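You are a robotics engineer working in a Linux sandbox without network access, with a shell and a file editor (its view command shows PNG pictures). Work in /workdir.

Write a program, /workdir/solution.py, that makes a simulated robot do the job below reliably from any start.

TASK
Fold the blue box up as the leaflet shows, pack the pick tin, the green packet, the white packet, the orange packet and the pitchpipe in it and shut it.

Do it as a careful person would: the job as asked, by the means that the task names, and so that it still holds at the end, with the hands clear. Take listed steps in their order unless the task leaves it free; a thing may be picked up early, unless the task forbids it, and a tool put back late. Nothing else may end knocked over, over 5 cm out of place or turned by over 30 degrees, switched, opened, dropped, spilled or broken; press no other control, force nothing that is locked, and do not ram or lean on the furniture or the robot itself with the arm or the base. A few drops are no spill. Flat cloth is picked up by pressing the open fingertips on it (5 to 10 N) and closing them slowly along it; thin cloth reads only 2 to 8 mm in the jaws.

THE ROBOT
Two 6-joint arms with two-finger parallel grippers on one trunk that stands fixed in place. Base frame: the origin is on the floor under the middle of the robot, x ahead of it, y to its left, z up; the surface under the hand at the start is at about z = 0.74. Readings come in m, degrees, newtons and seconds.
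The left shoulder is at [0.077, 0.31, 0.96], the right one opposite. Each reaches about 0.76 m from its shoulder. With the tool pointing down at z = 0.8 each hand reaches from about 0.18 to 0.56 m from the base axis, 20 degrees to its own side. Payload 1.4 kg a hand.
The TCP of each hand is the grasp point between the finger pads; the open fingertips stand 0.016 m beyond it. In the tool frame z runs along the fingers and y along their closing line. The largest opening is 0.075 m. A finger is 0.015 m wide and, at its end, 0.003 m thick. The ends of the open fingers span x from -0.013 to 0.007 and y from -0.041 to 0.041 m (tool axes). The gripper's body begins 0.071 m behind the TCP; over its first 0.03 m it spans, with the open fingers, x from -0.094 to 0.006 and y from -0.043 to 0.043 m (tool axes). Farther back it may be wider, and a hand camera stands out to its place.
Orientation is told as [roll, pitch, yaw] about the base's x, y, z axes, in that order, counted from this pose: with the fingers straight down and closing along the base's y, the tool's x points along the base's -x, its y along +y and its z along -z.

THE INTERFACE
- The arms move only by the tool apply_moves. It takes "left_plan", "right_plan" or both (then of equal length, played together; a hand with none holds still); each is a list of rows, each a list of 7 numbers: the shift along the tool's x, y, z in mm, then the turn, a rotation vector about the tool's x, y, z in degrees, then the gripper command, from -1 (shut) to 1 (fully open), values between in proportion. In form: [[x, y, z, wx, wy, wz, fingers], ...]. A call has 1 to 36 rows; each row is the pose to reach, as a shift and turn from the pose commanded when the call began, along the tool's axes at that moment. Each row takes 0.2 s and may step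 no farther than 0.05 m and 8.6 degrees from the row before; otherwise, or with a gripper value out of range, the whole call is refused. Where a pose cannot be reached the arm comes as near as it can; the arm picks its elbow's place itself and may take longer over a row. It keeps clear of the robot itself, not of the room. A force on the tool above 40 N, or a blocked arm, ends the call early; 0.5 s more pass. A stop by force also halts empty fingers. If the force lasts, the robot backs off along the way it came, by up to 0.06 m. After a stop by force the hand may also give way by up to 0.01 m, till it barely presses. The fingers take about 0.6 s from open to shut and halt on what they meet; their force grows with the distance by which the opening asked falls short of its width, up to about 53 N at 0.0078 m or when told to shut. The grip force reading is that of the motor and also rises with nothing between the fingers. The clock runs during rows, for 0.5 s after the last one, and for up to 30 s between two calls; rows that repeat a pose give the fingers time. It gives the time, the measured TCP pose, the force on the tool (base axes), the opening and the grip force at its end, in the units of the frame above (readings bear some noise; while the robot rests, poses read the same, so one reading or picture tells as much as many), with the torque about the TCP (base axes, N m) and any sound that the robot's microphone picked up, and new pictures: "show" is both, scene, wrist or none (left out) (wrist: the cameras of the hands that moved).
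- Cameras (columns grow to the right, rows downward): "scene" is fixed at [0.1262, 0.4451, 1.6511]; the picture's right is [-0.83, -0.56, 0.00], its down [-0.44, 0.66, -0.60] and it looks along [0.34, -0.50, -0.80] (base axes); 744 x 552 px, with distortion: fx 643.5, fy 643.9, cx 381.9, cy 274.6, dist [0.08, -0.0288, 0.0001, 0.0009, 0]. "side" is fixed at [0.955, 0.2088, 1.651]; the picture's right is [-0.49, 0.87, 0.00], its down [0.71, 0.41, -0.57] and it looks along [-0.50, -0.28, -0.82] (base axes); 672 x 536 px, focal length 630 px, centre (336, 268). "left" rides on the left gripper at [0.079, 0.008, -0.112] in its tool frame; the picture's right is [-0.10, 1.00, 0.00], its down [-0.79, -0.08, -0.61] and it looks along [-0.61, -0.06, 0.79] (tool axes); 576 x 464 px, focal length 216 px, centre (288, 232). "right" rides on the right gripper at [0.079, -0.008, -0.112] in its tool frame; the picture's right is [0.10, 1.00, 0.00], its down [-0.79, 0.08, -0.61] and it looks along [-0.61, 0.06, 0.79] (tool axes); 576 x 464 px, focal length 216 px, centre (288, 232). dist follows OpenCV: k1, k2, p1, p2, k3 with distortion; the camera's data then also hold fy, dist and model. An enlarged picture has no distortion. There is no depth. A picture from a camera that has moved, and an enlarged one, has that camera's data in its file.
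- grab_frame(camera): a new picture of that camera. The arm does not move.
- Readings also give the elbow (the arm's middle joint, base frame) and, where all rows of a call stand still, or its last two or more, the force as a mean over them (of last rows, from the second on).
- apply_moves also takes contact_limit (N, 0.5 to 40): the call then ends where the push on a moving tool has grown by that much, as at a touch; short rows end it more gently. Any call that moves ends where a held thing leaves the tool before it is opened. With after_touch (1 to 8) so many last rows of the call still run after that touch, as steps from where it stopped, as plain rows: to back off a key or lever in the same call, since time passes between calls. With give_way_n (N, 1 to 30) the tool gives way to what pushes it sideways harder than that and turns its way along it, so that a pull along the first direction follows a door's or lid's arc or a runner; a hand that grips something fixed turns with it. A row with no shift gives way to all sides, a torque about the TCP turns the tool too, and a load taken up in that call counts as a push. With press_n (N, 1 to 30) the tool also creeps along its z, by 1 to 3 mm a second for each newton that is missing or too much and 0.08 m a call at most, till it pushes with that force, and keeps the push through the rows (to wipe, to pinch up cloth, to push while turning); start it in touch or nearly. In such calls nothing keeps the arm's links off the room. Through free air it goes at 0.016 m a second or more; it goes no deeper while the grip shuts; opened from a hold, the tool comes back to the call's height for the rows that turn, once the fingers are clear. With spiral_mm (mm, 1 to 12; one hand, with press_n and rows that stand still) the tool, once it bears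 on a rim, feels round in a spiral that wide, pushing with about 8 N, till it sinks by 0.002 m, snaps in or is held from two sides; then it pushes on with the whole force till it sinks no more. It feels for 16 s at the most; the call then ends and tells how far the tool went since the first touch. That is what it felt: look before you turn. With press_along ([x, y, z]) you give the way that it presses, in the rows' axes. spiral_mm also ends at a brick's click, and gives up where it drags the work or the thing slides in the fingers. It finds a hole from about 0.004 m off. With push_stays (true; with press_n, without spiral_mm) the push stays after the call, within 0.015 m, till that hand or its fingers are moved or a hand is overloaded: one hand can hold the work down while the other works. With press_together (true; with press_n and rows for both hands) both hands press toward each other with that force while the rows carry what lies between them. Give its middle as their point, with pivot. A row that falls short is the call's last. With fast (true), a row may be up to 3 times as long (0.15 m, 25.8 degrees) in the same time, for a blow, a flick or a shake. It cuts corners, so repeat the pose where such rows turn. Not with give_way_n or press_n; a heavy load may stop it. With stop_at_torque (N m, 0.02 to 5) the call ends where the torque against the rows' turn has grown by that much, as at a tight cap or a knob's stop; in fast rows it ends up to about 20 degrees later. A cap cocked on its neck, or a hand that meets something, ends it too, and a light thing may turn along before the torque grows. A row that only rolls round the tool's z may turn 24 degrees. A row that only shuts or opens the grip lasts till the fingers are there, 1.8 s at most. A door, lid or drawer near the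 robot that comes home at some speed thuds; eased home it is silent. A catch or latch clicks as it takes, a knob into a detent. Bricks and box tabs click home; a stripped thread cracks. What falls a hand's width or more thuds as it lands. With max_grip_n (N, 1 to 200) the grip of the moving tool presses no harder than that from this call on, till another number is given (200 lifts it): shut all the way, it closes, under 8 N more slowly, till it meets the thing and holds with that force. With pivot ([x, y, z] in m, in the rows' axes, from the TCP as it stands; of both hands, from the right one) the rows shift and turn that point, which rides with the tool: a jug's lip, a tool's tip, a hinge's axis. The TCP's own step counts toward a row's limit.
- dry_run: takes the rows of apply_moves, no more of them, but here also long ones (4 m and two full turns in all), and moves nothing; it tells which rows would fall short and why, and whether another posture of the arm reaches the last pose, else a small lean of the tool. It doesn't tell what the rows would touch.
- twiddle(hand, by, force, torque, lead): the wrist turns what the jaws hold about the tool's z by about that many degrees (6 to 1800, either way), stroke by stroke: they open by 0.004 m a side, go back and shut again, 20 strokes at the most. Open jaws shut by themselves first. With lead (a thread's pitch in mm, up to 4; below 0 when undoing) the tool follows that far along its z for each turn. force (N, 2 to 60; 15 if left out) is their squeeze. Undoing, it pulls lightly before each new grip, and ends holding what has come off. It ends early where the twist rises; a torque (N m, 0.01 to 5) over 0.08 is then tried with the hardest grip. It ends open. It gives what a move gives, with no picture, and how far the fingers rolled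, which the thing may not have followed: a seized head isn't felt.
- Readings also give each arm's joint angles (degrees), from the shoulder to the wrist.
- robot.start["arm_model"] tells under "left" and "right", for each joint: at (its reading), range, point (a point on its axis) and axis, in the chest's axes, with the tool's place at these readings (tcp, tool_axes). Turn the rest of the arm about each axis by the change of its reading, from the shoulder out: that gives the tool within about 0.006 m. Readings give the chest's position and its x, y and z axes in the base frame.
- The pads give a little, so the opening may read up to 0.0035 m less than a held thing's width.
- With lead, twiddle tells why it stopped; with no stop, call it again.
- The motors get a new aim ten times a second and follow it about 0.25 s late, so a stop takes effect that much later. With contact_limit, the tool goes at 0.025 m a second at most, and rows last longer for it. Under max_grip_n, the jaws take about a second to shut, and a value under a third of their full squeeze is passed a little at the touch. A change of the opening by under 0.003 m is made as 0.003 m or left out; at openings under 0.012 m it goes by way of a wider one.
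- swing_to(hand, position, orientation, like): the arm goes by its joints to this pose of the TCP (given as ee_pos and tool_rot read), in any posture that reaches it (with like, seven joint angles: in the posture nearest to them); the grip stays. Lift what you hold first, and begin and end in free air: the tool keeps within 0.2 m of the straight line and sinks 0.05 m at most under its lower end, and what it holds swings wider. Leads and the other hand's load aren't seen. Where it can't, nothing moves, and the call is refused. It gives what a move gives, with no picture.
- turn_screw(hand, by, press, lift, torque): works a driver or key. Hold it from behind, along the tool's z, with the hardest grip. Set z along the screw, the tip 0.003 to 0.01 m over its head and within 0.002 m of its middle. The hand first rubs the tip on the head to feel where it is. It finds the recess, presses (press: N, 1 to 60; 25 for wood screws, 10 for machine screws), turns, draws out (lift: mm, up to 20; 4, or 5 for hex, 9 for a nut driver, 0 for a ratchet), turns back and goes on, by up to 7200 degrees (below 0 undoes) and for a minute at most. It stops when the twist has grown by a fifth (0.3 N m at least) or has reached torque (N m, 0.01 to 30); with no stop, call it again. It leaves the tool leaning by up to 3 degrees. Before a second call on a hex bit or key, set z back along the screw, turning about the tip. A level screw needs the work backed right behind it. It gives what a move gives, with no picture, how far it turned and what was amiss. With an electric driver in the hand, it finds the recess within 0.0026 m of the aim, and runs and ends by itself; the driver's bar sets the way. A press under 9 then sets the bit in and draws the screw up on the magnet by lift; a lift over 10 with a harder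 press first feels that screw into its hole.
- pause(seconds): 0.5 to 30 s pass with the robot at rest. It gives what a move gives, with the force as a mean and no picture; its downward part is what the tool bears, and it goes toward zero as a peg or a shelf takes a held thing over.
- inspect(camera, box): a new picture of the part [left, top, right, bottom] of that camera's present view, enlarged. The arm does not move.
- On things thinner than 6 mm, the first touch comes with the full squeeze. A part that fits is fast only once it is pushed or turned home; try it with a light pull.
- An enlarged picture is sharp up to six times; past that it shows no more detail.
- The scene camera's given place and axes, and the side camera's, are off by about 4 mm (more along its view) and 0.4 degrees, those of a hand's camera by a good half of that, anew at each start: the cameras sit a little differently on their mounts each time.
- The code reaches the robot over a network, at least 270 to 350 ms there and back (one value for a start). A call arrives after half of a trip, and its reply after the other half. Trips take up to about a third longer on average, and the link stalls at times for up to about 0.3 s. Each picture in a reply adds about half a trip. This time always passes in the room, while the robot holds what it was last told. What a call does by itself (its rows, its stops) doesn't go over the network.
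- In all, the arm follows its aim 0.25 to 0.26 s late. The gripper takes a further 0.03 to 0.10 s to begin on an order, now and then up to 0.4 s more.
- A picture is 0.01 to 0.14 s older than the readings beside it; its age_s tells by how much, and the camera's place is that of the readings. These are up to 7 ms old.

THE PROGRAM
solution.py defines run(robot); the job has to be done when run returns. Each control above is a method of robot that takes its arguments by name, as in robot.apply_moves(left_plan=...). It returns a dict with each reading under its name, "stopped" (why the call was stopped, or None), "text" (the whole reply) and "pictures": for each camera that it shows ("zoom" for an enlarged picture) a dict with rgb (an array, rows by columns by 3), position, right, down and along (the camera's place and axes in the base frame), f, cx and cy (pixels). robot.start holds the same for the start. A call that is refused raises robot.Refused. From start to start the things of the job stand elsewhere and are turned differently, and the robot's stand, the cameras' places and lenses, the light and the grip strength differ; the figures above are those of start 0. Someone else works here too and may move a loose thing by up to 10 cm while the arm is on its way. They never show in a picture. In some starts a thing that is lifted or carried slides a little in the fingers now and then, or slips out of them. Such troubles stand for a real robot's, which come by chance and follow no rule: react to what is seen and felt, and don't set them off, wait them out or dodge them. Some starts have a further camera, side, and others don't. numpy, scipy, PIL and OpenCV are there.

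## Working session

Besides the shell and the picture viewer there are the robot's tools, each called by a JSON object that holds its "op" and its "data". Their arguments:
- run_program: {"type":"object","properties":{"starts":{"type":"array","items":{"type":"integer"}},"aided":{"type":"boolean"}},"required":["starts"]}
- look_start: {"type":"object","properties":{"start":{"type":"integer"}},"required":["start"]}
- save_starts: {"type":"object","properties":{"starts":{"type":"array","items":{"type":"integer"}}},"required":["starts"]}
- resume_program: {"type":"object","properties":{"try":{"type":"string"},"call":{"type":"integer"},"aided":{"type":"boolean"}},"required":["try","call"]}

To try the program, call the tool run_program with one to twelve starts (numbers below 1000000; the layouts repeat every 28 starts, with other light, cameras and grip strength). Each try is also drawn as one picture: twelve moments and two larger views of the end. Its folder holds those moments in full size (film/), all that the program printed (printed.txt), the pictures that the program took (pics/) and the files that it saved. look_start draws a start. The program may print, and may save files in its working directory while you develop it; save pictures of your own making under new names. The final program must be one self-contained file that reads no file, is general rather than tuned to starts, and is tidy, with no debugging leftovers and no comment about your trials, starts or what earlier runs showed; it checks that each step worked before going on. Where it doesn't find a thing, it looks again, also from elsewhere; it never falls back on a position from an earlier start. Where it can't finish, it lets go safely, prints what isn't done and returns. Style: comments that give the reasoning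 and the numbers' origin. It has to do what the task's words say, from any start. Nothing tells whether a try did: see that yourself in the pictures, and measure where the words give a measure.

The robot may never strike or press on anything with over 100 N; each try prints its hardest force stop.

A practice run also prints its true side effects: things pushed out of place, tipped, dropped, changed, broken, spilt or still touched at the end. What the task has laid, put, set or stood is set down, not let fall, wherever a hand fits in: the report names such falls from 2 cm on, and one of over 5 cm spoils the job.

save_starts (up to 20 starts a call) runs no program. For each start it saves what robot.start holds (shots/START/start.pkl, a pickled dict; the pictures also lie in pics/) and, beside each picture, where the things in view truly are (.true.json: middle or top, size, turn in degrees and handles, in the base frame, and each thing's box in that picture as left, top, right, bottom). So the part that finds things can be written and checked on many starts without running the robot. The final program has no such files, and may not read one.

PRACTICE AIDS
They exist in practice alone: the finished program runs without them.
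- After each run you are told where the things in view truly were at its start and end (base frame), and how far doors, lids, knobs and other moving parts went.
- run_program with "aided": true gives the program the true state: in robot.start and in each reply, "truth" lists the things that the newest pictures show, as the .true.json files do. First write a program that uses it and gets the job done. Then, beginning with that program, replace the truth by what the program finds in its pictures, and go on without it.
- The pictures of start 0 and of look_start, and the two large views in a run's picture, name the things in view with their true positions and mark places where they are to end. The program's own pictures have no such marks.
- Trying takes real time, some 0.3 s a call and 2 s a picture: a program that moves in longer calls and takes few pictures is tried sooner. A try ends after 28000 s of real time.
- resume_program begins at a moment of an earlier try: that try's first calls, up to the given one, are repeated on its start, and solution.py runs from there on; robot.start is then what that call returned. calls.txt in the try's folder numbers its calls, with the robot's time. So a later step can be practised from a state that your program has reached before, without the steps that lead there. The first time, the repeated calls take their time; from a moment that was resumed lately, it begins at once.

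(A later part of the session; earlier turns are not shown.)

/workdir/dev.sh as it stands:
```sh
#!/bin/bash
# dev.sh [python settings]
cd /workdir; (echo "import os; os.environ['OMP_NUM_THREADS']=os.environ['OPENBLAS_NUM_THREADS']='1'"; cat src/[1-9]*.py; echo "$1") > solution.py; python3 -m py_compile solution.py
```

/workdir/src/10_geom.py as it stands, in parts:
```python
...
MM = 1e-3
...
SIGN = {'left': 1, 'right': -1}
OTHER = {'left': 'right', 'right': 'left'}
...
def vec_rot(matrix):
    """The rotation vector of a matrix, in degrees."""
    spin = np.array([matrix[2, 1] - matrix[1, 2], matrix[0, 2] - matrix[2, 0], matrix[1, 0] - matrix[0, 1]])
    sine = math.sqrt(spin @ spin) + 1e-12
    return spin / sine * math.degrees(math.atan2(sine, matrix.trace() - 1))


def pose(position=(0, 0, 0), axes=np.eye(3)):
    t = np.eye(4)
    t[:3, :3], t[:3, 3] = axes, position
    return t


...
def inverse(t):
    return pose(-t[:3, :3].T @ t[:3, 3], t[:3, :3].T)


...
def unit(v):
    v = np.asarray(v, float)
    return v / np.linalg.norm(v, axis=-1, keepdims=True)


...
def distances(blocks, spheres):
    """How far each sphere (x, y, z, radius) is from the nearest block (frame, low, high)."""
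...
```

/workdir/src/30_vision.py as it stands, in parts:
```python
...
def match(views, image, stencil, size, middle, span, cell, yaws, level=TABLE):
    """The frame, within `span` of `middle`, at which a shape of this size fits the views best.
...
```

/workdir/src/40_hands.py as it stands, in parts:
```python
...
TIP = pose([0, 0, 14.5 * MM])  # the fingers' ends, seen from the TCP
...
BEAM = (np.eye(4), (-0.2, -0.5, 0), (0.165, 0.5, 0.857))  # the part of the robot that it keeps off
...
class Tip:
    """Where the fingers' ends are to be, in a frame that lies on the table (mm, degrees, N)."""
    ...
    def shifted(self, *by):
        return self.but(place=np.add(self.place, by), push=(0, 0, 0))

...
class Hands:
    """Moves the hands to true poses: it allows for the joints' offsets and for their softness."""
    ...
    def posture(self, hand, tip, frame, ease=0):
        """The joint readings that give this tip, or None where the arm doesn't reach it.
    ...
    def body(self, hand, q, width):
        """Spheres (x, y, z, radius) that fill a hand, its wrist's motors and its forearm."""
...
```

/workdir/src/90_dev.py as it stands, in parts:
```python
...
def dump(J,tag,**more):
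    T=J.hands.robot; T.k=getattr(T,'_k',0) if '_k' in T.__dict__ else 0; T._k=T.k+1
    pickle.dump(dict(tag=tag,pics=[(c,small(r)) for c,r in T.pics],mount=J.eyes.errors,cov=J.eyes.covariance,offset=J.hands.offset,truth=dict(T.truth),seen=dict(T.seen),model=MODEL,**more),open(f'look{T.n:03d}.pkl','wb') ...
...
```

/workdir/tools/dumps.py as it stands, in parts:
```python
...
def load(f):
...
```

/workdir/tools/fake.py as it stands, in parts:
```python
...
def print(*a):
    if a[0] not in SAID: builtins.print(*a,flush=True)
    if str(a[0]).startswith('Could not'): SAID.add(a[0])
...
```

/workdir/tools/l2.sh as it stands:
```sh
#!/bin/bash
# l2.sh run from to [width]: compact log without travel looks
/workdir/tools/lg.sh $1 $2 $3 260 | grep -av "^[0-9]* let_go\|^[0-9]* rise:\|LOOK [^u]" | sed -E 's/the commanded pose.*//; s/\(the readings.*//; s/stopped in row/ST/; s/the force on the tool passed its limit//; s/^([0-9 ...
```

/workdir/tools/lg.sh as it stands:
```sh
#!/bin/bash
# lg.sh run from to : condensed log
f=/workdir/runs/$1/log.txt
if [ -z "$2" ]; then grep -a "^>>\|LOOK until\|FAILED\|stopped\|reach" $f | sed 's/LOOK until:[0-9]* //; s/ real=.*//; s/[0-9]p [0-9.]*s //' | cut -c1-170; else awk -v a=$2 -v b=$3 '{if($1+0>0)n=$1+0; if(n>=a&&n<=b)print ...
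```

```bash
cd /workdir && grep -a "out of reach" runs/081_start*/log.txt | grep -av ">>" | sed -E 's/.*row [0-9]+: //' | sort | uniq -c; sed -n 244p runs/081_start1/calls.txt | cut -c1-300; python3 - <<'E'
import pickle
d=pickle.load(open('runs/081_start13/look045.pkl','rb')) if 0 else None
E
tools/lg.sh 081_start13 332 352 200 | cut -c1-150; tools/lg.sh 081_start13 460 472 200 | cut -c1-150; grep -a SURVEY runs/081_start*/log.txt | sed -E 's/.*start([0-9]+).*off/\1/' | cut -c1-150
```

```text
      8 the arm would meet the ot
      5 the arm would meet the othe
      6 the arm would meet the other
      1 the arm would meet the robo
      1 the arm would meet the robot
244 406.9 s apply_moves
332 fork_flap:1797 r(232,-36,95)w70F(1,0,2) box(-0,5,1)-1/0 
333 fork_flap:1798 l(-33,22,1)w59F(1,2,28) r(235,-33,94)w58F(7,2,2) box(-0,5,1)-1/0 flap:6 
334 fork_flap:1799 l(-34,22,1)w59F(2,2,29) r(253,-32,52)w49F(5,0,2) box(-0,4,1)-1/0 flap:36 lid:2 
335 fork_flap:1801 l(-34,21,1)w59F(0,2,27) r(262,-33,48)w8F(2,0,3) box(-0,4,1)-1/0 flap:61 lid:0 
336 fork_flap:1802 l(-34,21,1)w59F(0,2,28) r(228,-36,123)w50F(1,0,-3) box(-0,4,1)-1/0 flap:29 
337 fork_flap:1804 l(-27,21,77)w60F(0,0,-2) r(228,-36,123)w50F(0,0,-2) box(-0,4,1)-1/0 lid:-1 
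340 LOOK until:1120 3p 0.6s 654/627 e(0,5)-1.2 s(1,-2)0 back:10(33) flap:29(29)
341 roll_tray:1742 box(0,5,1)-1/0 back:10 left hand out of reach, approached as far as the arm can: row 8 (row 8: the arm would meet the other
>> Could not crease the back wall (out of reach); looking again.
342 let_go:1106 box(0,5,1)-1/0 
343 let_go:1106 box(0,5,1)-1/0 
344 rise:983 box(0,5,1)-1/0 left hand out of reach, approached as far as the arm can: row 2 (row 2: the arm would meet the other
>> Could not fold the flap (out of reach); looking again.
345 let_go:1106 box(0,5,1)-1/0 
346 let_go:1106 box(0,5,1)-1/0 
347 rise:983 l(51,60,84)w75F(-2,0,2) box(0,5,1)-1/0 
349 LOOK until:1120 2p 0.2s 430/364 e(0,4)-1.2 s(1,-2)0
350 roll_tray:1742 l(46,62,89)w75F(0,1,-2) box(0,4,1)-1/0 left hand out of reach, approached as far as the arm can: row 1 (row 1: the arm would meet t
>> Could not crease the back wall (out of reach); looking again.
351 let_go:1106 l(46,62,90)w75F(0,0,-2) box(0,4,1)-1/0 
352 let_go:1106 box(0,4,1)-1/0 
460 carry:1308 l(204,254,58)w44F(-6,2,1) box(0,5,1)-1/0 
462 LOCATE carry:1309 2p white:(6,-1)0 moved 2
463 carry:1314 l(203,255,46)w44F(7,-3,0) box(0,5,1)-1/0 
464 carry:1315 l(205,254,8)w44F(1,0,1) box(0,5,1)-1/0 
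465 carry:1316 l(206,253,8)w25F(-6,2,0) box(0,5,1)-1/0 
466 carry:1321 l(203,254,60)w25F(1,0,-2) box(0,5,1)-1/0 
467 carry:1322 l(-23,0,67)w25F(1,-3,0) box(0,5,1)-1/0 
468 carry:1324 l(-23,1,38)w25F(2,-3,4) box(0,5,1)-1/0 left hand out of reach, approached as far as the arm can: row 4 (row 4: the arm would meet the r
>> Could not pack all five things (out of reach); looking again.
469 let_go:1106 l(-23,0,38)w41F(1,0,2) box(0,5,1)-1/0 
470 let_go:1106 box(0,5,1)-1/0 
471 rise:983 l(-22,-1,100)w41F(1,1,-2) box(0,5,1)-1/0 left hand out of reach, approached as far as the arm can: row 5 (row 5: the arm would meet the o
>> NOT DONE pack: out of reach
472 let_go:1106 l(-22,-0,101)w57F(1,0,-1) box(0,5,1)-1/0 
0 {'left': ([ 1. , -0.6,  0.7, -2.1,  1.8,  1.4]), 'right': ([ 0.2, -0.4,  0.3, -1.6,  1.5, -0.3])} m [([-0. ,  1.8, -0. ]), ([ 0.3,  0.9, -1.6])]
1 {'left': ([-0.6, -0. ,  0.9,  0.3, -2.1, -2.5]), 'right': ([ 0.6, -1. ,  1.2, -0.7,  1.3,  2.5])} m [([1.3, 1.1, 3.4]), ([ 1.5, -0.6,  0.3])]
12 {'left': ([ 1.1, -0.9,  1.7,  0.5,  0.9, -2.4]), 'right': ([-0.9, -0.1,  1. ,  2.5, -1.1,  0.9])} m [([ 0.9,  0.6, -1.1]), ([ 0.4, -1.4, -1. ])]
13 {'left': ([-0.6,  0.2, -0.3, -0.8,  1.3, -0.4]), 'right': ([ 1.4, -0.7,  0.1, -3.9, -0.5, -2.7])} m [([-0.1, -2. ,  4.1]), ([-0.1,  0.7, -4. ])]
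2 {'left': ([-0.3,  0.4, -0.7,  2.6,  2.6, -0.2]), 'right': ([ 0.7, -0.7,  0.8, -2.1, -2.3, -1.4])} m [([-2.2, -1.8,  2.9]), ([-0.8,  1.1, -3.6])]
3 {'left': ([ 0.3, -0.7,  1.1, -0.9,  2.1,  3.3]), 'right': ([-0.3, -0.5,  0.7, -1.2, -1.7, -2.1])} m [([-0.8, -0.4,  5.2]), ([-0.8, -0.8, -0.8])]
7 {'left': ([-0.4,  0.6, -0.4,  1.6,  1.3, -2.4]), 'right': ([ 0.1, -1. ,  1.2, -1.1, -0.6,  1.8])} m [([ 1.3, -0.7,  3.1]), ([-0.1,  2.7, -6.1])]
9 {'left': ([ 1.1, -0.6,  1.7, -0.9,  2. , -0.2]), 'right': ([-0.8, -0.1,  0.3,  1.3, -2.8, -2.3])} m [([0.5, 0.3, 1.6]), ([0.3, 1.3, 0.9])]
```

```bash
cd /workdir && tools/lg.sh 081_start0 | tail -22 | cut -c1-140; n=$(tools/lg.sh 081_start0 1 999 200 | grep -a "END raise_sides" | sed -E 's/.*call ([0-9]+).*/\1/'); tools/l2.sh 081_start0 $n $((n+22)) 140; echo; tools/lg.sh 081_start7 1 999 200 | grep -a "LOCATE\|>>" | tail -22 | cut -c1-110
```

```text
>> END raise_sides call 177 t=302
>> refound 39 orang:(17,-37)23
>> Could not fold the left front ear in (something has been moved); looking again.
>> refound 36 orang:(1,-5)-1
187 693/664 e(-1,-1)-0.1 s(-2,3)3
>> refound 36 orang:(17,-37)17
>> Could not fold the left front ear in (something has been moved); looking again.
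>> refound 36 orang:(1,-5)-1
197 704/675 e(-1,-1)-0.1 s(-2,2)3
>> refound 37 orang:(19,-37)41
>> Could not fold the left front ear in (something has been moved); looking again.
>> refound 37 orang:(1,-5)-1
207 704/685 e(-1,-1)-0.1 s(-1,2)3
>> refound 37 orang:(19,-37)35
>> Could not fold the left front ear in (something has been moved); looking again.
>> refound 37 orang:(1,-5)-1
217 707/681 e(-1,-1)-0.1 s(-1,2)3
>> refound 37 orang:(19,-37)35
>> Could not fold the left front ear in (something has been moved); looking again.
>> refound 37 orang:(1,-5)-1
227 700/677 e(-1,-1)-0.1 s(-2,2)3
>> NOT DONE turn_ears: could not fold the left front ear in
177 L 653/628 e(-0,-2)-0.2 s(-2,3)3 rs:84(84) rfe:-14(-15) rbe:-16(-15)
>> END raise_sides call 177 t=302
178:1620 l(-107,135,69)w0F(1,0,0) r(-36,-30,72)w0F(5,1,-1) box(-0,-2,1)-0/0 
>> refound 39 orang:(17,-37)23
>> Could not fold the left front ear in (something has been moved); looking again.
>> refound 36 orang:(1,-5)-1
187 L 693/664 e(-1,-1)-0.1 s(-2,3)3
188:1620 l(-107,136,70)w0F(1,-1,2) r(-35,-28,74)w0F(-1,0,2) box(-1,-1,1)-0/0 
>> refound 36 orang:(17,-37)17
>> Could not fold the left front ear in (something has been moved); looking again.
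>> refound 36 orang:(1,-5)-1
197 L 704/675 e(-1,-1)-0.1 s(-2,2)3
198:1620 l(-107,137,70)w0F(0,0,2) r(-35,-27,74)w0F(0,0,1) box(-1,-1,1)-0/0 
>> refound 37 orang:(19,-37)41

465 LOCATE carry:1331 3p white:(0,1)3 moved 2
472 LOCATE carry:1309 3p orang:(-2,-3)2 moved 3
483 LOCATE carry:1331 3p orang:(0,-2)1 moved 2
490 LOCATE carry:1309 3p orang:(0,0)1 moved 2
505 LOCATE carry:1331 3p orang:(-1,-1)3 moved 1
512 LOCATE carry:1309 3p pitch:(-1,-2)0 moved 4
523 LOCATE carry:1331 3p pitch:(1,-3)0 moved 4
530 LOCATE carry:1309 3p pitch:(1,-3)0 moved 0
545 LOCATE carry:1331 3p pitch:(0,-2)0 moved 3
>> Could not pack all five things (no hand can get at the rest); looking again.
>> Could not pack all five things (no hand can get at the rest); looking again.
>> Could not pack all five things (no hand can get at the rest); looking again.
>> Could not pack all five things (no hand can get at the rest); looking again.
>> Could not pack all five things (no hand can get at the rest); looking again.
>> Could not pack all five things (no hand can get at the rest); looking again.
>> Could not pack all five things (no hand can get at the rest); looking again.
>> Could not pack all five things (no hand can get at the rest); looking again.
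>> Could not pack all five things (no hand can get at the rest); looking again.
>> Could not pack all five things (no hand can get at the rest); looking again.
>> Could not pack all five things (no hand can get at the rest); looking again.
>> Could not pack all five things (no hand can get at the rest); looking again.
>> NOT DONE pack: could not pack all five things
```

```bash
cd /workdir && cat > tools/l3.sh <<'E'
#!/bin/bash
# l3.sh run: one line per step: calls, then the main events
python3 - $1 <<'P'
import sys,re,collections
ev=[];last=None
for l in open(f'/workdir/runs/{sys.argv[1]}/log.txt',errors='ignore'):
    w=l.split()
    if not w: continue
    if l.startswith('>> END'): print(f'{w[2]}@{w[4]}:',' '.join(ev)[:330]); ev=[]
    elif l.startswith('>> Could'): ev.append('!'+re.search(r'\((.{0,28})',l)[1].split(')')[0]+'!')
    elif l.startswith('>> NOT') or l.startswith('>> CRASH'): print(' '.join(ev)[:400],l.strip()[:70]); ev=[]
    elif l.startswith('>> '):
        if 'RESYNC' not in l: ev.append('{'+l[3:30].strip()+'}')
    elif 'LOOK until' in l: ev.append('['+','.join(x for x in w[7:] if re.match(r'[a-z]+:',x) and not x.startswith(('top','inner:9','inner:10')))+']' if 'FAILED' not in l else '[FAILED]'); last=None
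    elif len(w)>1 and w[1].split(':')[0] in('prise','sweep','drag','tow','lift_front','lock_front','press_wall','roll_tray','fork_flap','swing_lid','tuck_flap','press_lid','carry'):
        k=w[1].split(':')[0]
        if k!=last: ev.append(k)
        last=k
    elif 'LOOK settle' in l: last=None
    if 'click' in l: ev.append('CLICK')
if ev: print(' '.join(ev)[:400])
P
E
chmod +x tools/l3.sh; for i in 7 13 12; do echo "== $i"; tools/l3.sh 081_start$i; done; for i in 0 1 2 3 9; do echo "== $i"; tools/l3.sh 081_start$i | head -5 | tail -4 | cut -c1-260; done
```

```text
== 7
survey@34: 
lay_out@113: carry drag drag []
raise_sides@167: prise [ls:20(18)] sweep [ls:83(84),lfe:-12(-13),lbe:-13(-13)] prise [rs:18(19)] sweep [rs:84(84),rfe:-14(-14),rbe:-15(-14)]
turn_ears@231: [ls:80(79),lfe:90(90)] [ls:84(85),lbe:93(93)] [rs:80(81),rfe:88(89)] [rs:85(85),rbe:91(90)]
build_front@325: lift_front lock_front [front:52(52),inner:65(64),ls:84(85),rs:85(85)] lock_front [front:52(52),inner:65(65),ls:84(85),rs:86(86)] tow lock_front [front:89(89),ls:91(90),rs:88(88)] press_wall CLICK [front:89(89)]
crease_back@338: roll_tray [floor:0(0),back:37(37)]
fold_flap@355: fork_flap [back:9(8),flap:52(52)]
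fold_wings@384: sweep [lfe:82(89),lw:95(95)] sweep [lfe:80(89),rw:91(92)]
carry [] carry [] carry [lfe:83(89)] carry [] carry [] carry [] carry [] carry [] !no hand can get at the rest! [] !no hand can get at the rest! [] !no hand can get at the rest! [] !no hand can get at the rest! [] !no hand can get at the rest! [] !no hand can get at the rest! [] !no hand can get at the rest! [] !no hand can get at the rest! [] !no hand can get at the rest! [] !no hand can get at t >> NOT DONE pack: could not pack all five things
== 13
survey@24: {NOSIDE}
lay_out@105: carry drag drag drag drag drag []
raise_sides@192: prise [ls:1(0)] prise [ls:1(0)] prise [ls:18(17)] sweep [ls:84(84),lfe:-14(-14),lbe:-14(-14)] tow prise [rs:2(3)] prise [rs:16(18)] sweep [rs:83(84),rfe:-13(-13),rbe:-14(-13)]
turn_ears@251: [ls:78(78),lfe:92(92)] [ls:84(85),lbe:91(91)] !out of reach! [rs:79(80),rfe:89(89)] [rs:84(84),rbe:93(91)]
build_front@314: tow lift_front lock_front [front:53(52),inner:64(65),ls:85(86),rs:85(86)] lock_front [front:89(90),inner:22(102),ls:89(90),rs:88(88)] press_wall CLICK [front:88(90),inner:23(95)]
crease_back@325: roll_tray [floor:0(0),back:32(33)]
fold_flap@384: fork_flap [back:10(33),flap:29(29)] roll_tray !out of reach! !out of reach! [] roll_tray !out of reach! [] roll_tray [floor:0(0),back:36(36)] fork_flap [back:11(36),flap:54(54)]
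fold_wings@408: sweep [lw:97(97)] sweep [rw:89(90)]
carry [] carry [] carry [] carry !out of reach! >> NOT DONE pack: out of reach
== 12
survey@34: 
lay_out@174: carry drag drag drag drag drag []
raise_sides@251: prise [ls:1(0)] prise [ls:19(18)] sweep [ls:85(85),lfe:-19(-19),lbe:-20(-19)] tow prise [rs:19(19)] sweep [rs:83(84),rfe:-12(-12),rbe:-13(-12)]
turn_ears@315: [ls:80(80),lfe:89(90)] [ls:85(86),lbe:93(93)] [rs:80(81),rfe:89(90)] [rs:84(84),rbe:92(91)]
lift_front lock_front !out of reach! [front:47(48),inner:43(33),ls:85(85),rs:83(84)] tow !out of reach! [front:49(50),inner:47(54),ls:84(86),rs:83(84)] !out of reach! [front:48(50),inner:48(61),ls:85(87),rs:84(84)] !out of reach! [front:48(50),inner:52(65),ls:85(86),rs:84(84)] tow !out of reach! [front:47(50),inner:48(65),ls:83(83),rs:84(84)] !out of reach! >> NOT DONE build_front: out of reach
== 0
survey@30: {NOSIDE}
lay_out@98: drag drag drag drag drag []
raise_sides@177: prise [ls:20(19)] sweep [ls:84(85),lfe:-15(-16),lbe:-17(-16)] prise [rs:-1(0)] prise [rs:-1(0)] prise [rs:-1(0)] prise [rs:19(20)] sweep [rs:84(84),rfe:-14(-15),rbe:-16(-15)]
{refound 39 orang:(17,-37)23} !something has been moved! {refound 36 orang:(1,-5)-1} [] {refound 36 orang:(17,-37)17} !something has been moved! {refound 36 orang:(1,-5)-1} [] {refound 37 orang:(19,-37)41} !something has been moved! {refound 37 orang:(1,-5)-1}
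== 1
lay_out@89: carry drag drag drag []
raise_sides@143: prise [ls:20(19)] sweep [ls:83(84),lfe:-12(-12),lbe:-12(-12)] prise [rs:16(16)] sweep [rs:83(84),rfe:-11(-12),rbe:-13(-12)]
turn_ears@207: [ls:78(78),lfe:93(93)] [ls:84(84),lbe:93(92)] [rs:80(80),rfe:89(89)] [rs:84(84),rbe:93(91)]
lift_front lock_front [front:52(52),inner:65(64),ls:83(84),rs:84(84)] !out of reach! [front:51(52),inner:60(62),ls:85(85),rs:84(84)] lock_front !out of reach! [front:52(52),inner:63(64),ls:85(84),rs:84(88)] lock_front [front:50(52),inner:62(65),ls:84(84),rs:85
== 2
lay_out@132: carry drag drag drag drag drag []
raise_sides@186: prise [ls:21(20)] sweep [ls:84(85),lfe:-18(-19),lbe:-20(-19)] tow prise [rs:18(19)] sweep [rs:84(84),rfe:-14(-14),rbe:-15(-14)]
turn_ears@242: [ls:79(79),lfe:91(91)] [ls:85(86),lbe:91(91)] [rs:80(81),rfe:87(87)] [rs:84(85),rbe:93(92)]
lift_front !out of reach! >> NOT DONE build_front: out of reach
== 3
lay_out@72: carry drag drag []
raise_sides@118: prise [ls:19(18)] sweep [ls:86(86),lfe:-24(-25),lbe:-1(-25)] prise [lbe:-1(-25),rs:16(16)] sweep [lbe:-1(-25),rs:83(84),rfe:-15(-13),rbe:-15(-13)]
turn_ears@174: [ls:80(80),lfe:89(89),lbe:-1(-25)] [ls:87(87),lbe:94(93)] [rs:80(80),rfe:89(90)] [rs:85(85),rbe:93(92)]
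lift_front lock_front [front:52(52),inner:63(64),ls:86(87),rs:85(85)] !out of reach! >> NOT DONE build_front: out of reach
== 9
lay_out@84: carry drag drag drag []
raise_sides@141: prise [ls:19(18)] sweep [ls:84(84),lfe:-15(-15),lbe:-15(-15)] prise [rs:3(4)] prise [rs:20(20)] sweep [rs:83(84),rfe:-12(-12),rbe:-13(-12)]
turn_ears@197: [ls:79(79),lfe:91(91)] [ls:85(85),lbe:93(93)] [rs:79(80),rfe:90(90)] [rs:84(84),rbe:92(91)]
tow lift_front lock_front [front:52(52),inner:64(64),ls:85(85),rs:84(84)] lock_front [front:51(52),inner:62(65),ls:84(84),rs:85(85)] lock_front [front:52(52),inner:64(65),ls:84(84),rs:85(85)] lock_front [front:51(52),inner:65(66),ls:85(85),lfe:82(88),rs:84(84)
```

```bash
cd /workdir
cat > exp/probe.py <<'E'
def run(robot):
    H=Hands(robot); rng=np.random.default_rng(int(robot.start['right_ee_pos'][0]*1e4)); out=[]; I=np.eye(4); t0=time.time()
    def q(h,t): return H.posture(h,t,I)
    def row(h,t):
        d=inverse(H.aim[h])@t.pose(I)@inverse(TIP); return [*(d[:3,3]/MM).tolist(),*vec_rot(d[:3,:3]).tolist(),t.width*2/75-1]
    def apart(a,b,wa,wb):
        l,r=H.body('left',a,wa),H.body('right',b,wb); return (cdist(l[:,:3],r[:,:3])-l[:,3:]-r[:,3]).min()*1000
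    U=rng.uniform
    while len(out)<700 and time.time()-t0<240:
        kind=rng.choice(['pair','pair','pair','left','right'])
        if kind=='pair':
            L=Tip(U((300,0,750),(560,200,900)),U((-35,-10),(15,40)),U(-100,40),rng.choice([0,60])); R=Tip(U((300,-200,750),(560,-30,900)),U((-35,-35),(15,10)),U(-40,100),rng.choice([0,60]))
            d=unit([U(-.8,.8),-1,U(-.4,.2)]); b=q('right',R)
            if b is None or distances([BEAM],H.body('right',b,R.width)).min()<.02: continue
            s=-100
            while s<300:
                a=q('left',L.shifted(*s*d))
                if a is None: break
                g=apart(a,b,L.width,R.width)
                if g<55: break
                s+=g-50
            if a is None or g<45: continue
            Ls=[L.shifted(*(s+2.5*k)*d) for k in range(34)]; A=[q('left',t) for t in Ls]
            if any(x is None for x in A) or min(distances([BEAM],H.body('left',x,L.width)).min() for x in A[::11])<.02: continue
            r=robot.dry_run(left_plan=[row('left',Ls[0].shifted(0,80,60))]+[row('left',t) for t in Ls],right_plan=[row('right',R)]*35)
            out.append(dict(kind='pair',A=A,b=b,w=(L.width,R.width),text=r['text']))
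        else:
            h=str(kind); s=SIGN[h]; T=Tip(U((400,-200,745),(420,100,880)),U((-45,-30),(15,30)),U(-90,90),rng.choice([0,60])); x=0
            while x<300:
                a=q(h,T.shifted(-x,0,0))
                if a is None: break
                g=distances([BEAM],H.body(h,a,T.width)).min()*1000
                if g<35: break
                x+=g-30
            if a is None or g<25: continue
            Ts=[T.shifted(-x-2*k,0,0) for k in range(34)]; A=[q(h,t) for t in Ts]
            if any(x is None for x in A): continue
            o=OTHER[h]
            r=robot.dry_run(**{h+'_plan':[row(h,Ts[0].shifted(40,0,40))]+[row(h,t) for t in Ts],o+'_plan':[row(o,Tip((300,SIGN[o]*550,1000)))]*35})
            out.append(dict(kind=h,A=A,w=T.width,text=r['text']))
        if len(out)%20==0: pickle.dump(out,open('probe.pkl','wb'))
    pickle.dump(out,open('probe.pkl','wb')); print(len(out)); print(out[0]['text'][:700])
E
./dev.sh "$(cat exp/probe.py)"
```

```text
(no output)
```

{"op": "run_program", "data": {"starts": [4,0], "aided": true}}

```text
start 4: the program ran to its end; ended at 103 s after 256 calls; force stops 0; side effects: none; picture: runs/082_start4/film.png
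truly, at the start (base frame, m): blue box middle [0.386, -0.065, 0.741], turned -100.0 degrees; pick tin middle [0.33, 0.201, 0.748], turned -133.0 degrees; blue box inside top [0.388, -0.065, 0.743], turned -100.0 degrees; green packet middle [0.545, 0.166, 0.749], turned 96.0 degrees; white packet middle [0.426, 0.125, 0.748], turned -156.0 degrees; orange packet middle [0.357, -0.264, 0.75], turned 94.0 degrees; pitchpipe middle [0.432, -0.356, 0.748], turned 138.0 degrees; hand brush middle [0.405, 0.385, 0.889], turned -88.0 degrees; blue box right side middle [0.368, -0.173, 0.741], turned to 0.0 degrees (shut 90.0, open 0.0); blue box right front ear middle [0.272, -0.157, 0.741], turned to -0.0 degrees (shut 90.0, open 0.0); blue box right back ear middle [0.461, -0.189, 0.741], turned to 0.0 degrees (shut 90.0, open 0.0); blue box front wall middle [0.292, -0.049, 0.741], turned to -0.0 degrees (shut 90.0, open 0.0); blue box wall top middle [0.266, -0.044, 0.741], turned to -0.0 degrees (shut 90.0, open 0.0); blue box back wall middle [0.48, -0.081, 0.741], turned to -0.0 degrees (shut 90.0, open 0.0); blue box inner wall middle [0.24, -0.04, 0.741], turned to -0.0 degrees (shut 90.0, open 0.0); blue box right lid wing middle [0.555, -0.195, 0.741], turned to 0.0 degrees (shut 90.0, open 0.0)
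truly, at the end (base frame, m): blue box middle [0.386, -0.065, 0.741], turned -100.0 degrees; pick tin middle [0.33, 0.201, 0.748], turned -133.0 degrees; blue box inside top [0.388, -0.065, 0.743], turned -100.0 degrees; green packet middle [0.545, 0.166, 0.749], turned 96.0 degrees; white packet middle [0.426, 0.125, 0.748], turned -156.0 degrees; orange packet middle [0.357, -0.264, 0.75], turned 94.0 degrees; pitchpipe middle [0.432, -0.356, 0.748], turned 138.0 degrees; hand brush middle [0.405, 0.385, 0.889], turned -88.0 degrees; blue box right side middle [0.368, -0.173, 0.741], turned to 0.0 degrees (shut 90.0, open 0.0); blue box right front ear middle [0.272, -0.157, 0.741], turned to -0.0 degrees (shut 90.0, open 0.0); blue box right back ear middle [0.461, -0.189, 0.741], turned to 0.0 degrees (shut 90.0, open 0.0); blue box front wall middle [0.292, -0.049, 0.741], turned to -0.0 degrees (shut 90.0, open 0.0); blue box wall top middle [0.266, -0.044, 0.741], turned to -0.0 degrees (shut 90.0, open 0.0); blue box back wall middle [0.48, -0.081, 0.741], turned to -0.0 degrees (shut 90.0, open 0.0); blue box inner wall middle [0.24, -0.04, 0.741], turned to -0.0 degrees (shut 90.0, open 0.0); blue box right lid wing middle [0.555, -0.195, 0.741], turned to 0.0 degrees (shut 90.0, open 0.0)
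truly, parts that move: blue box right side turns from 90 (shut) to 0 (open) degrees: 0 at the start, 0 to 0 on the way, 0 at the end; blue box right front ear turns from 90 (shut) to 0 (open) degrees: -0 at the start, -0 to -0 on the way, -0 at the end; blue box right back ear turns from 90 (shut) to 0 (open) degrees: 0 at the start, 0 to 0 on the way, 0 at the end; blue box front wall turns from 90 (shut) to 0 (open) degrees: -0 at the start, -0 to -0 on the way, -0 at the end; blue box wall top turns from 90 (shut) to 0 (open) degrees: -0 at the start, -0 to -0 on the way, -0 at the end; blue box back wall turns from 90 (shut) to 0 (open) degrees: -0 at the start, -0 to -0 on the way, -0 at the end; blue box inner wall turns from 90 (shut) to 0 (open) degrees: -0 at the start, -0 to -0 on the way, -0 at the end; blue box right lid wing turns from 90 (shut) to 0 (open) degrees: 0 at the start, 0 to 0 on the way, 0 at the end
256
left hand would fall short: row 23, 24, 25, 26, 27, 28, 29, 30, 31, 32, 33, 34, 35 (row 23: the arm would meet the other arm; short by 0.004 m and 0.0 degrees; another posture of the arm reaches the last pose)

start 0: the program ran to its end; ended at 104 s after 247 calls; force stops 0; side effects: none; picture: runs/082_start0/film.png
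truly, at the start (base frame, m): blue box middle [0.43, -0.06, 0.741], turned -85.0 degrees; pick tin middle [0.619, 0.153, 0.748], turned -83.0 degrees; blue box inside top [0.432, -0.06, 0.743], turned -85.0 degrees; green packet middle [0.54, 0.152, 0.749], turned 97.0 degrees; white packet middle [0.37, 0.199, 0.748], turned 78.0 degrees; orange packet middle [0.446, -0.323, 0.75], turned 163.0 degrees; pitchpipe middle [0.589, -0.294, 0.748], turned -115.0 degrees; hand brush middle [0.405, 0.385, 0.889], turned -88.0 degrees; blue box right front ear middle [0.344, -0.178, 0.741], turned to -0.0 degrees (shut 90.0, open 0.0); blue box wall top middle [0.309, -0.071, 0.741], turned to -0.0 degrees (shut 90.0, open 0.0); blue box inner wall middle [0.282, -0.074, 0.741], turned to 0.0 degrees (shut 90.0, open 0.0); blue box front wall middle [0.336, -0.069, 0.741], turned to -0.0 degrees (shut 90.0, open 0.0); blue box right side middle [0.441, -0.169, 0.741], turned to 0.0 degrees (shut 90.0, open 0.0); sponge middle [0.402, 0.675, 0.866]; blue box left front ear middle [0.323, 0.041, 0.741], turned to -0.0 degrees (shut 90.0, open 0.0); blue box left side middle [0.42, 0.05, 0.741], turned to 0.0 degrees (shut 90.0, open 0.0)
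truly, at the end (base frame, m): blue box middle [0.43, -0.06, 0.741], turned -85.0 degrees; pick tin middle [0.619, 0.153, 0.748], turned -83.0 degrees; blue box inside top [0.432, -0.06, 0.743], turned -85.0 degrees; green packet middle [0.54, 0.152, 0.749], turned 97.0 degrees; white packet middle [0.37, 0.199, 0.748], turned 78.0 degrees; orange packet middle [0.446, -0.323, 0.75], turned 163.0 degrees; pitchpipe middle [0.589, -0.294, 0.748], turned -115.0 degrees; hand brush middle [0.405, 0.385, 0.889], turned -88.0 degrees; blue box right front ear middle [0.344, -0.178, 0.741], turned to -0.0 degrees (shut 90.0, open 0.0); blue box wall top middle [0.309, -0.071, 0.741], turned to -0.0 degrees (shut 90.0, open 0.0); blue box inner wall middle [0.282, -0.074, 0.741], turned to 0.0 degrees (shut 90.0, open 0.0); blue box front wall middle [0.336, -0.069, 0.741], turned to -0.0 degrees (shut 90.0, open 0.0); blue box right side middle [0.441, -0.169, 0.741], turned to 0.0 degrees (shut 90.0, open 0.0); sponge middle [0.402, 0.675, 0.866]; blue box left front ear middle [0.323, 0.041, 0.741], turned to -0.0 degrees (shut 90.0, open 0.0); blue box left side middle [0.42, 0.05, 0.741], turned to 0.0 degrees (shut 90.0, open 0.0)
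truly, parts that move: blue box right front ear turns from 90 (shut) to 0 (open) degrees: -0 at the start, -0 to -0 on the way, -0 at the end; blue box wall top turns from 90 (shut) to 0 (open) degrees: -0 at the start, -0 to -0 on the way, -0 at the end; blue box inner wall turns from 90 (shut) to 0 (open) degrees: 0 at the start, 0 to 0 on the way, 0 at the end; blue box front wall turns from 90 (shut) to 0 (open) degrees: -0 at the start, -0 to -0 on the way, -0 at the end; blue box right side turns from 90 (shut) to 0 (open) degrees: 0 at the start, 0 to 0 on the way, 0 at the end; blue box left front ear turns from 90 (shut) to 0 (open) degrees: -0 at the start, -0 to -0 on the way, -0 at the end; blue box left side turns from 90 (shut) to 0 (open) degrees: 0 at the start, 0 to 0 on the way, 0 at the end
247
left hand would fall short: row 21, 22, 23, 24, 25, 26, 27, 28, 29, 30, 31, 32, 33, 34, 35 (row 21: the arm would meet the other arm; short by 0.006 m and 0.0 degrees; another posture of the arm reaches the last pose)
```

```bash
cd /workdir; wc -l src/*.py; cat dev.sh b.sh; ls tools exp | head -80
```

```text
   162 src/10_geom.py
   152 src/20_box.py
   455 src/30_vision.py
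   259 src/40_hands.py
   453 src/50_place.py
   484 src/60_job.py
   118 src/90_dev.py
  2083 total
#!/bin/bash
# dev.sh [python settings]
cd /workdir; (echo "import os; os.environ['OMP_NUM_THREADS']=os.environ['OPENBLAS_NUM_THREADS']='1'"; cat src/[1-9]*.py; echo "$1") > solution.py; python3 -m py_compile solution.py
#!/bin/bash
cd /workdir; cat "$@" > solution.py; python3 -m py_compile solution.py
exp:
dev.py
dr.py
e1.py
e2.py
e3.py
e4.py
e5.py
lib.py
note.py
probe.py
rig0.py
s1.py
s10.py
s11.py
s12.py
s13.py
s2.py
s3.py
s4.py
s5.py
s6.py
s7.py
s8.py
s9.py
state
t_cal.py
t_cal2.py
t_cal3.py
t_dry.py
x1.py
x2.py
x3.py
x4.py
x5.py
x6.py

tools:
cl.py
dumps.py
fake.py
fakeall.sh
l2.sh
l3.sh
lg.sh
load.py
ov.py
relearn.py
sub.py
things.py
u.py
```

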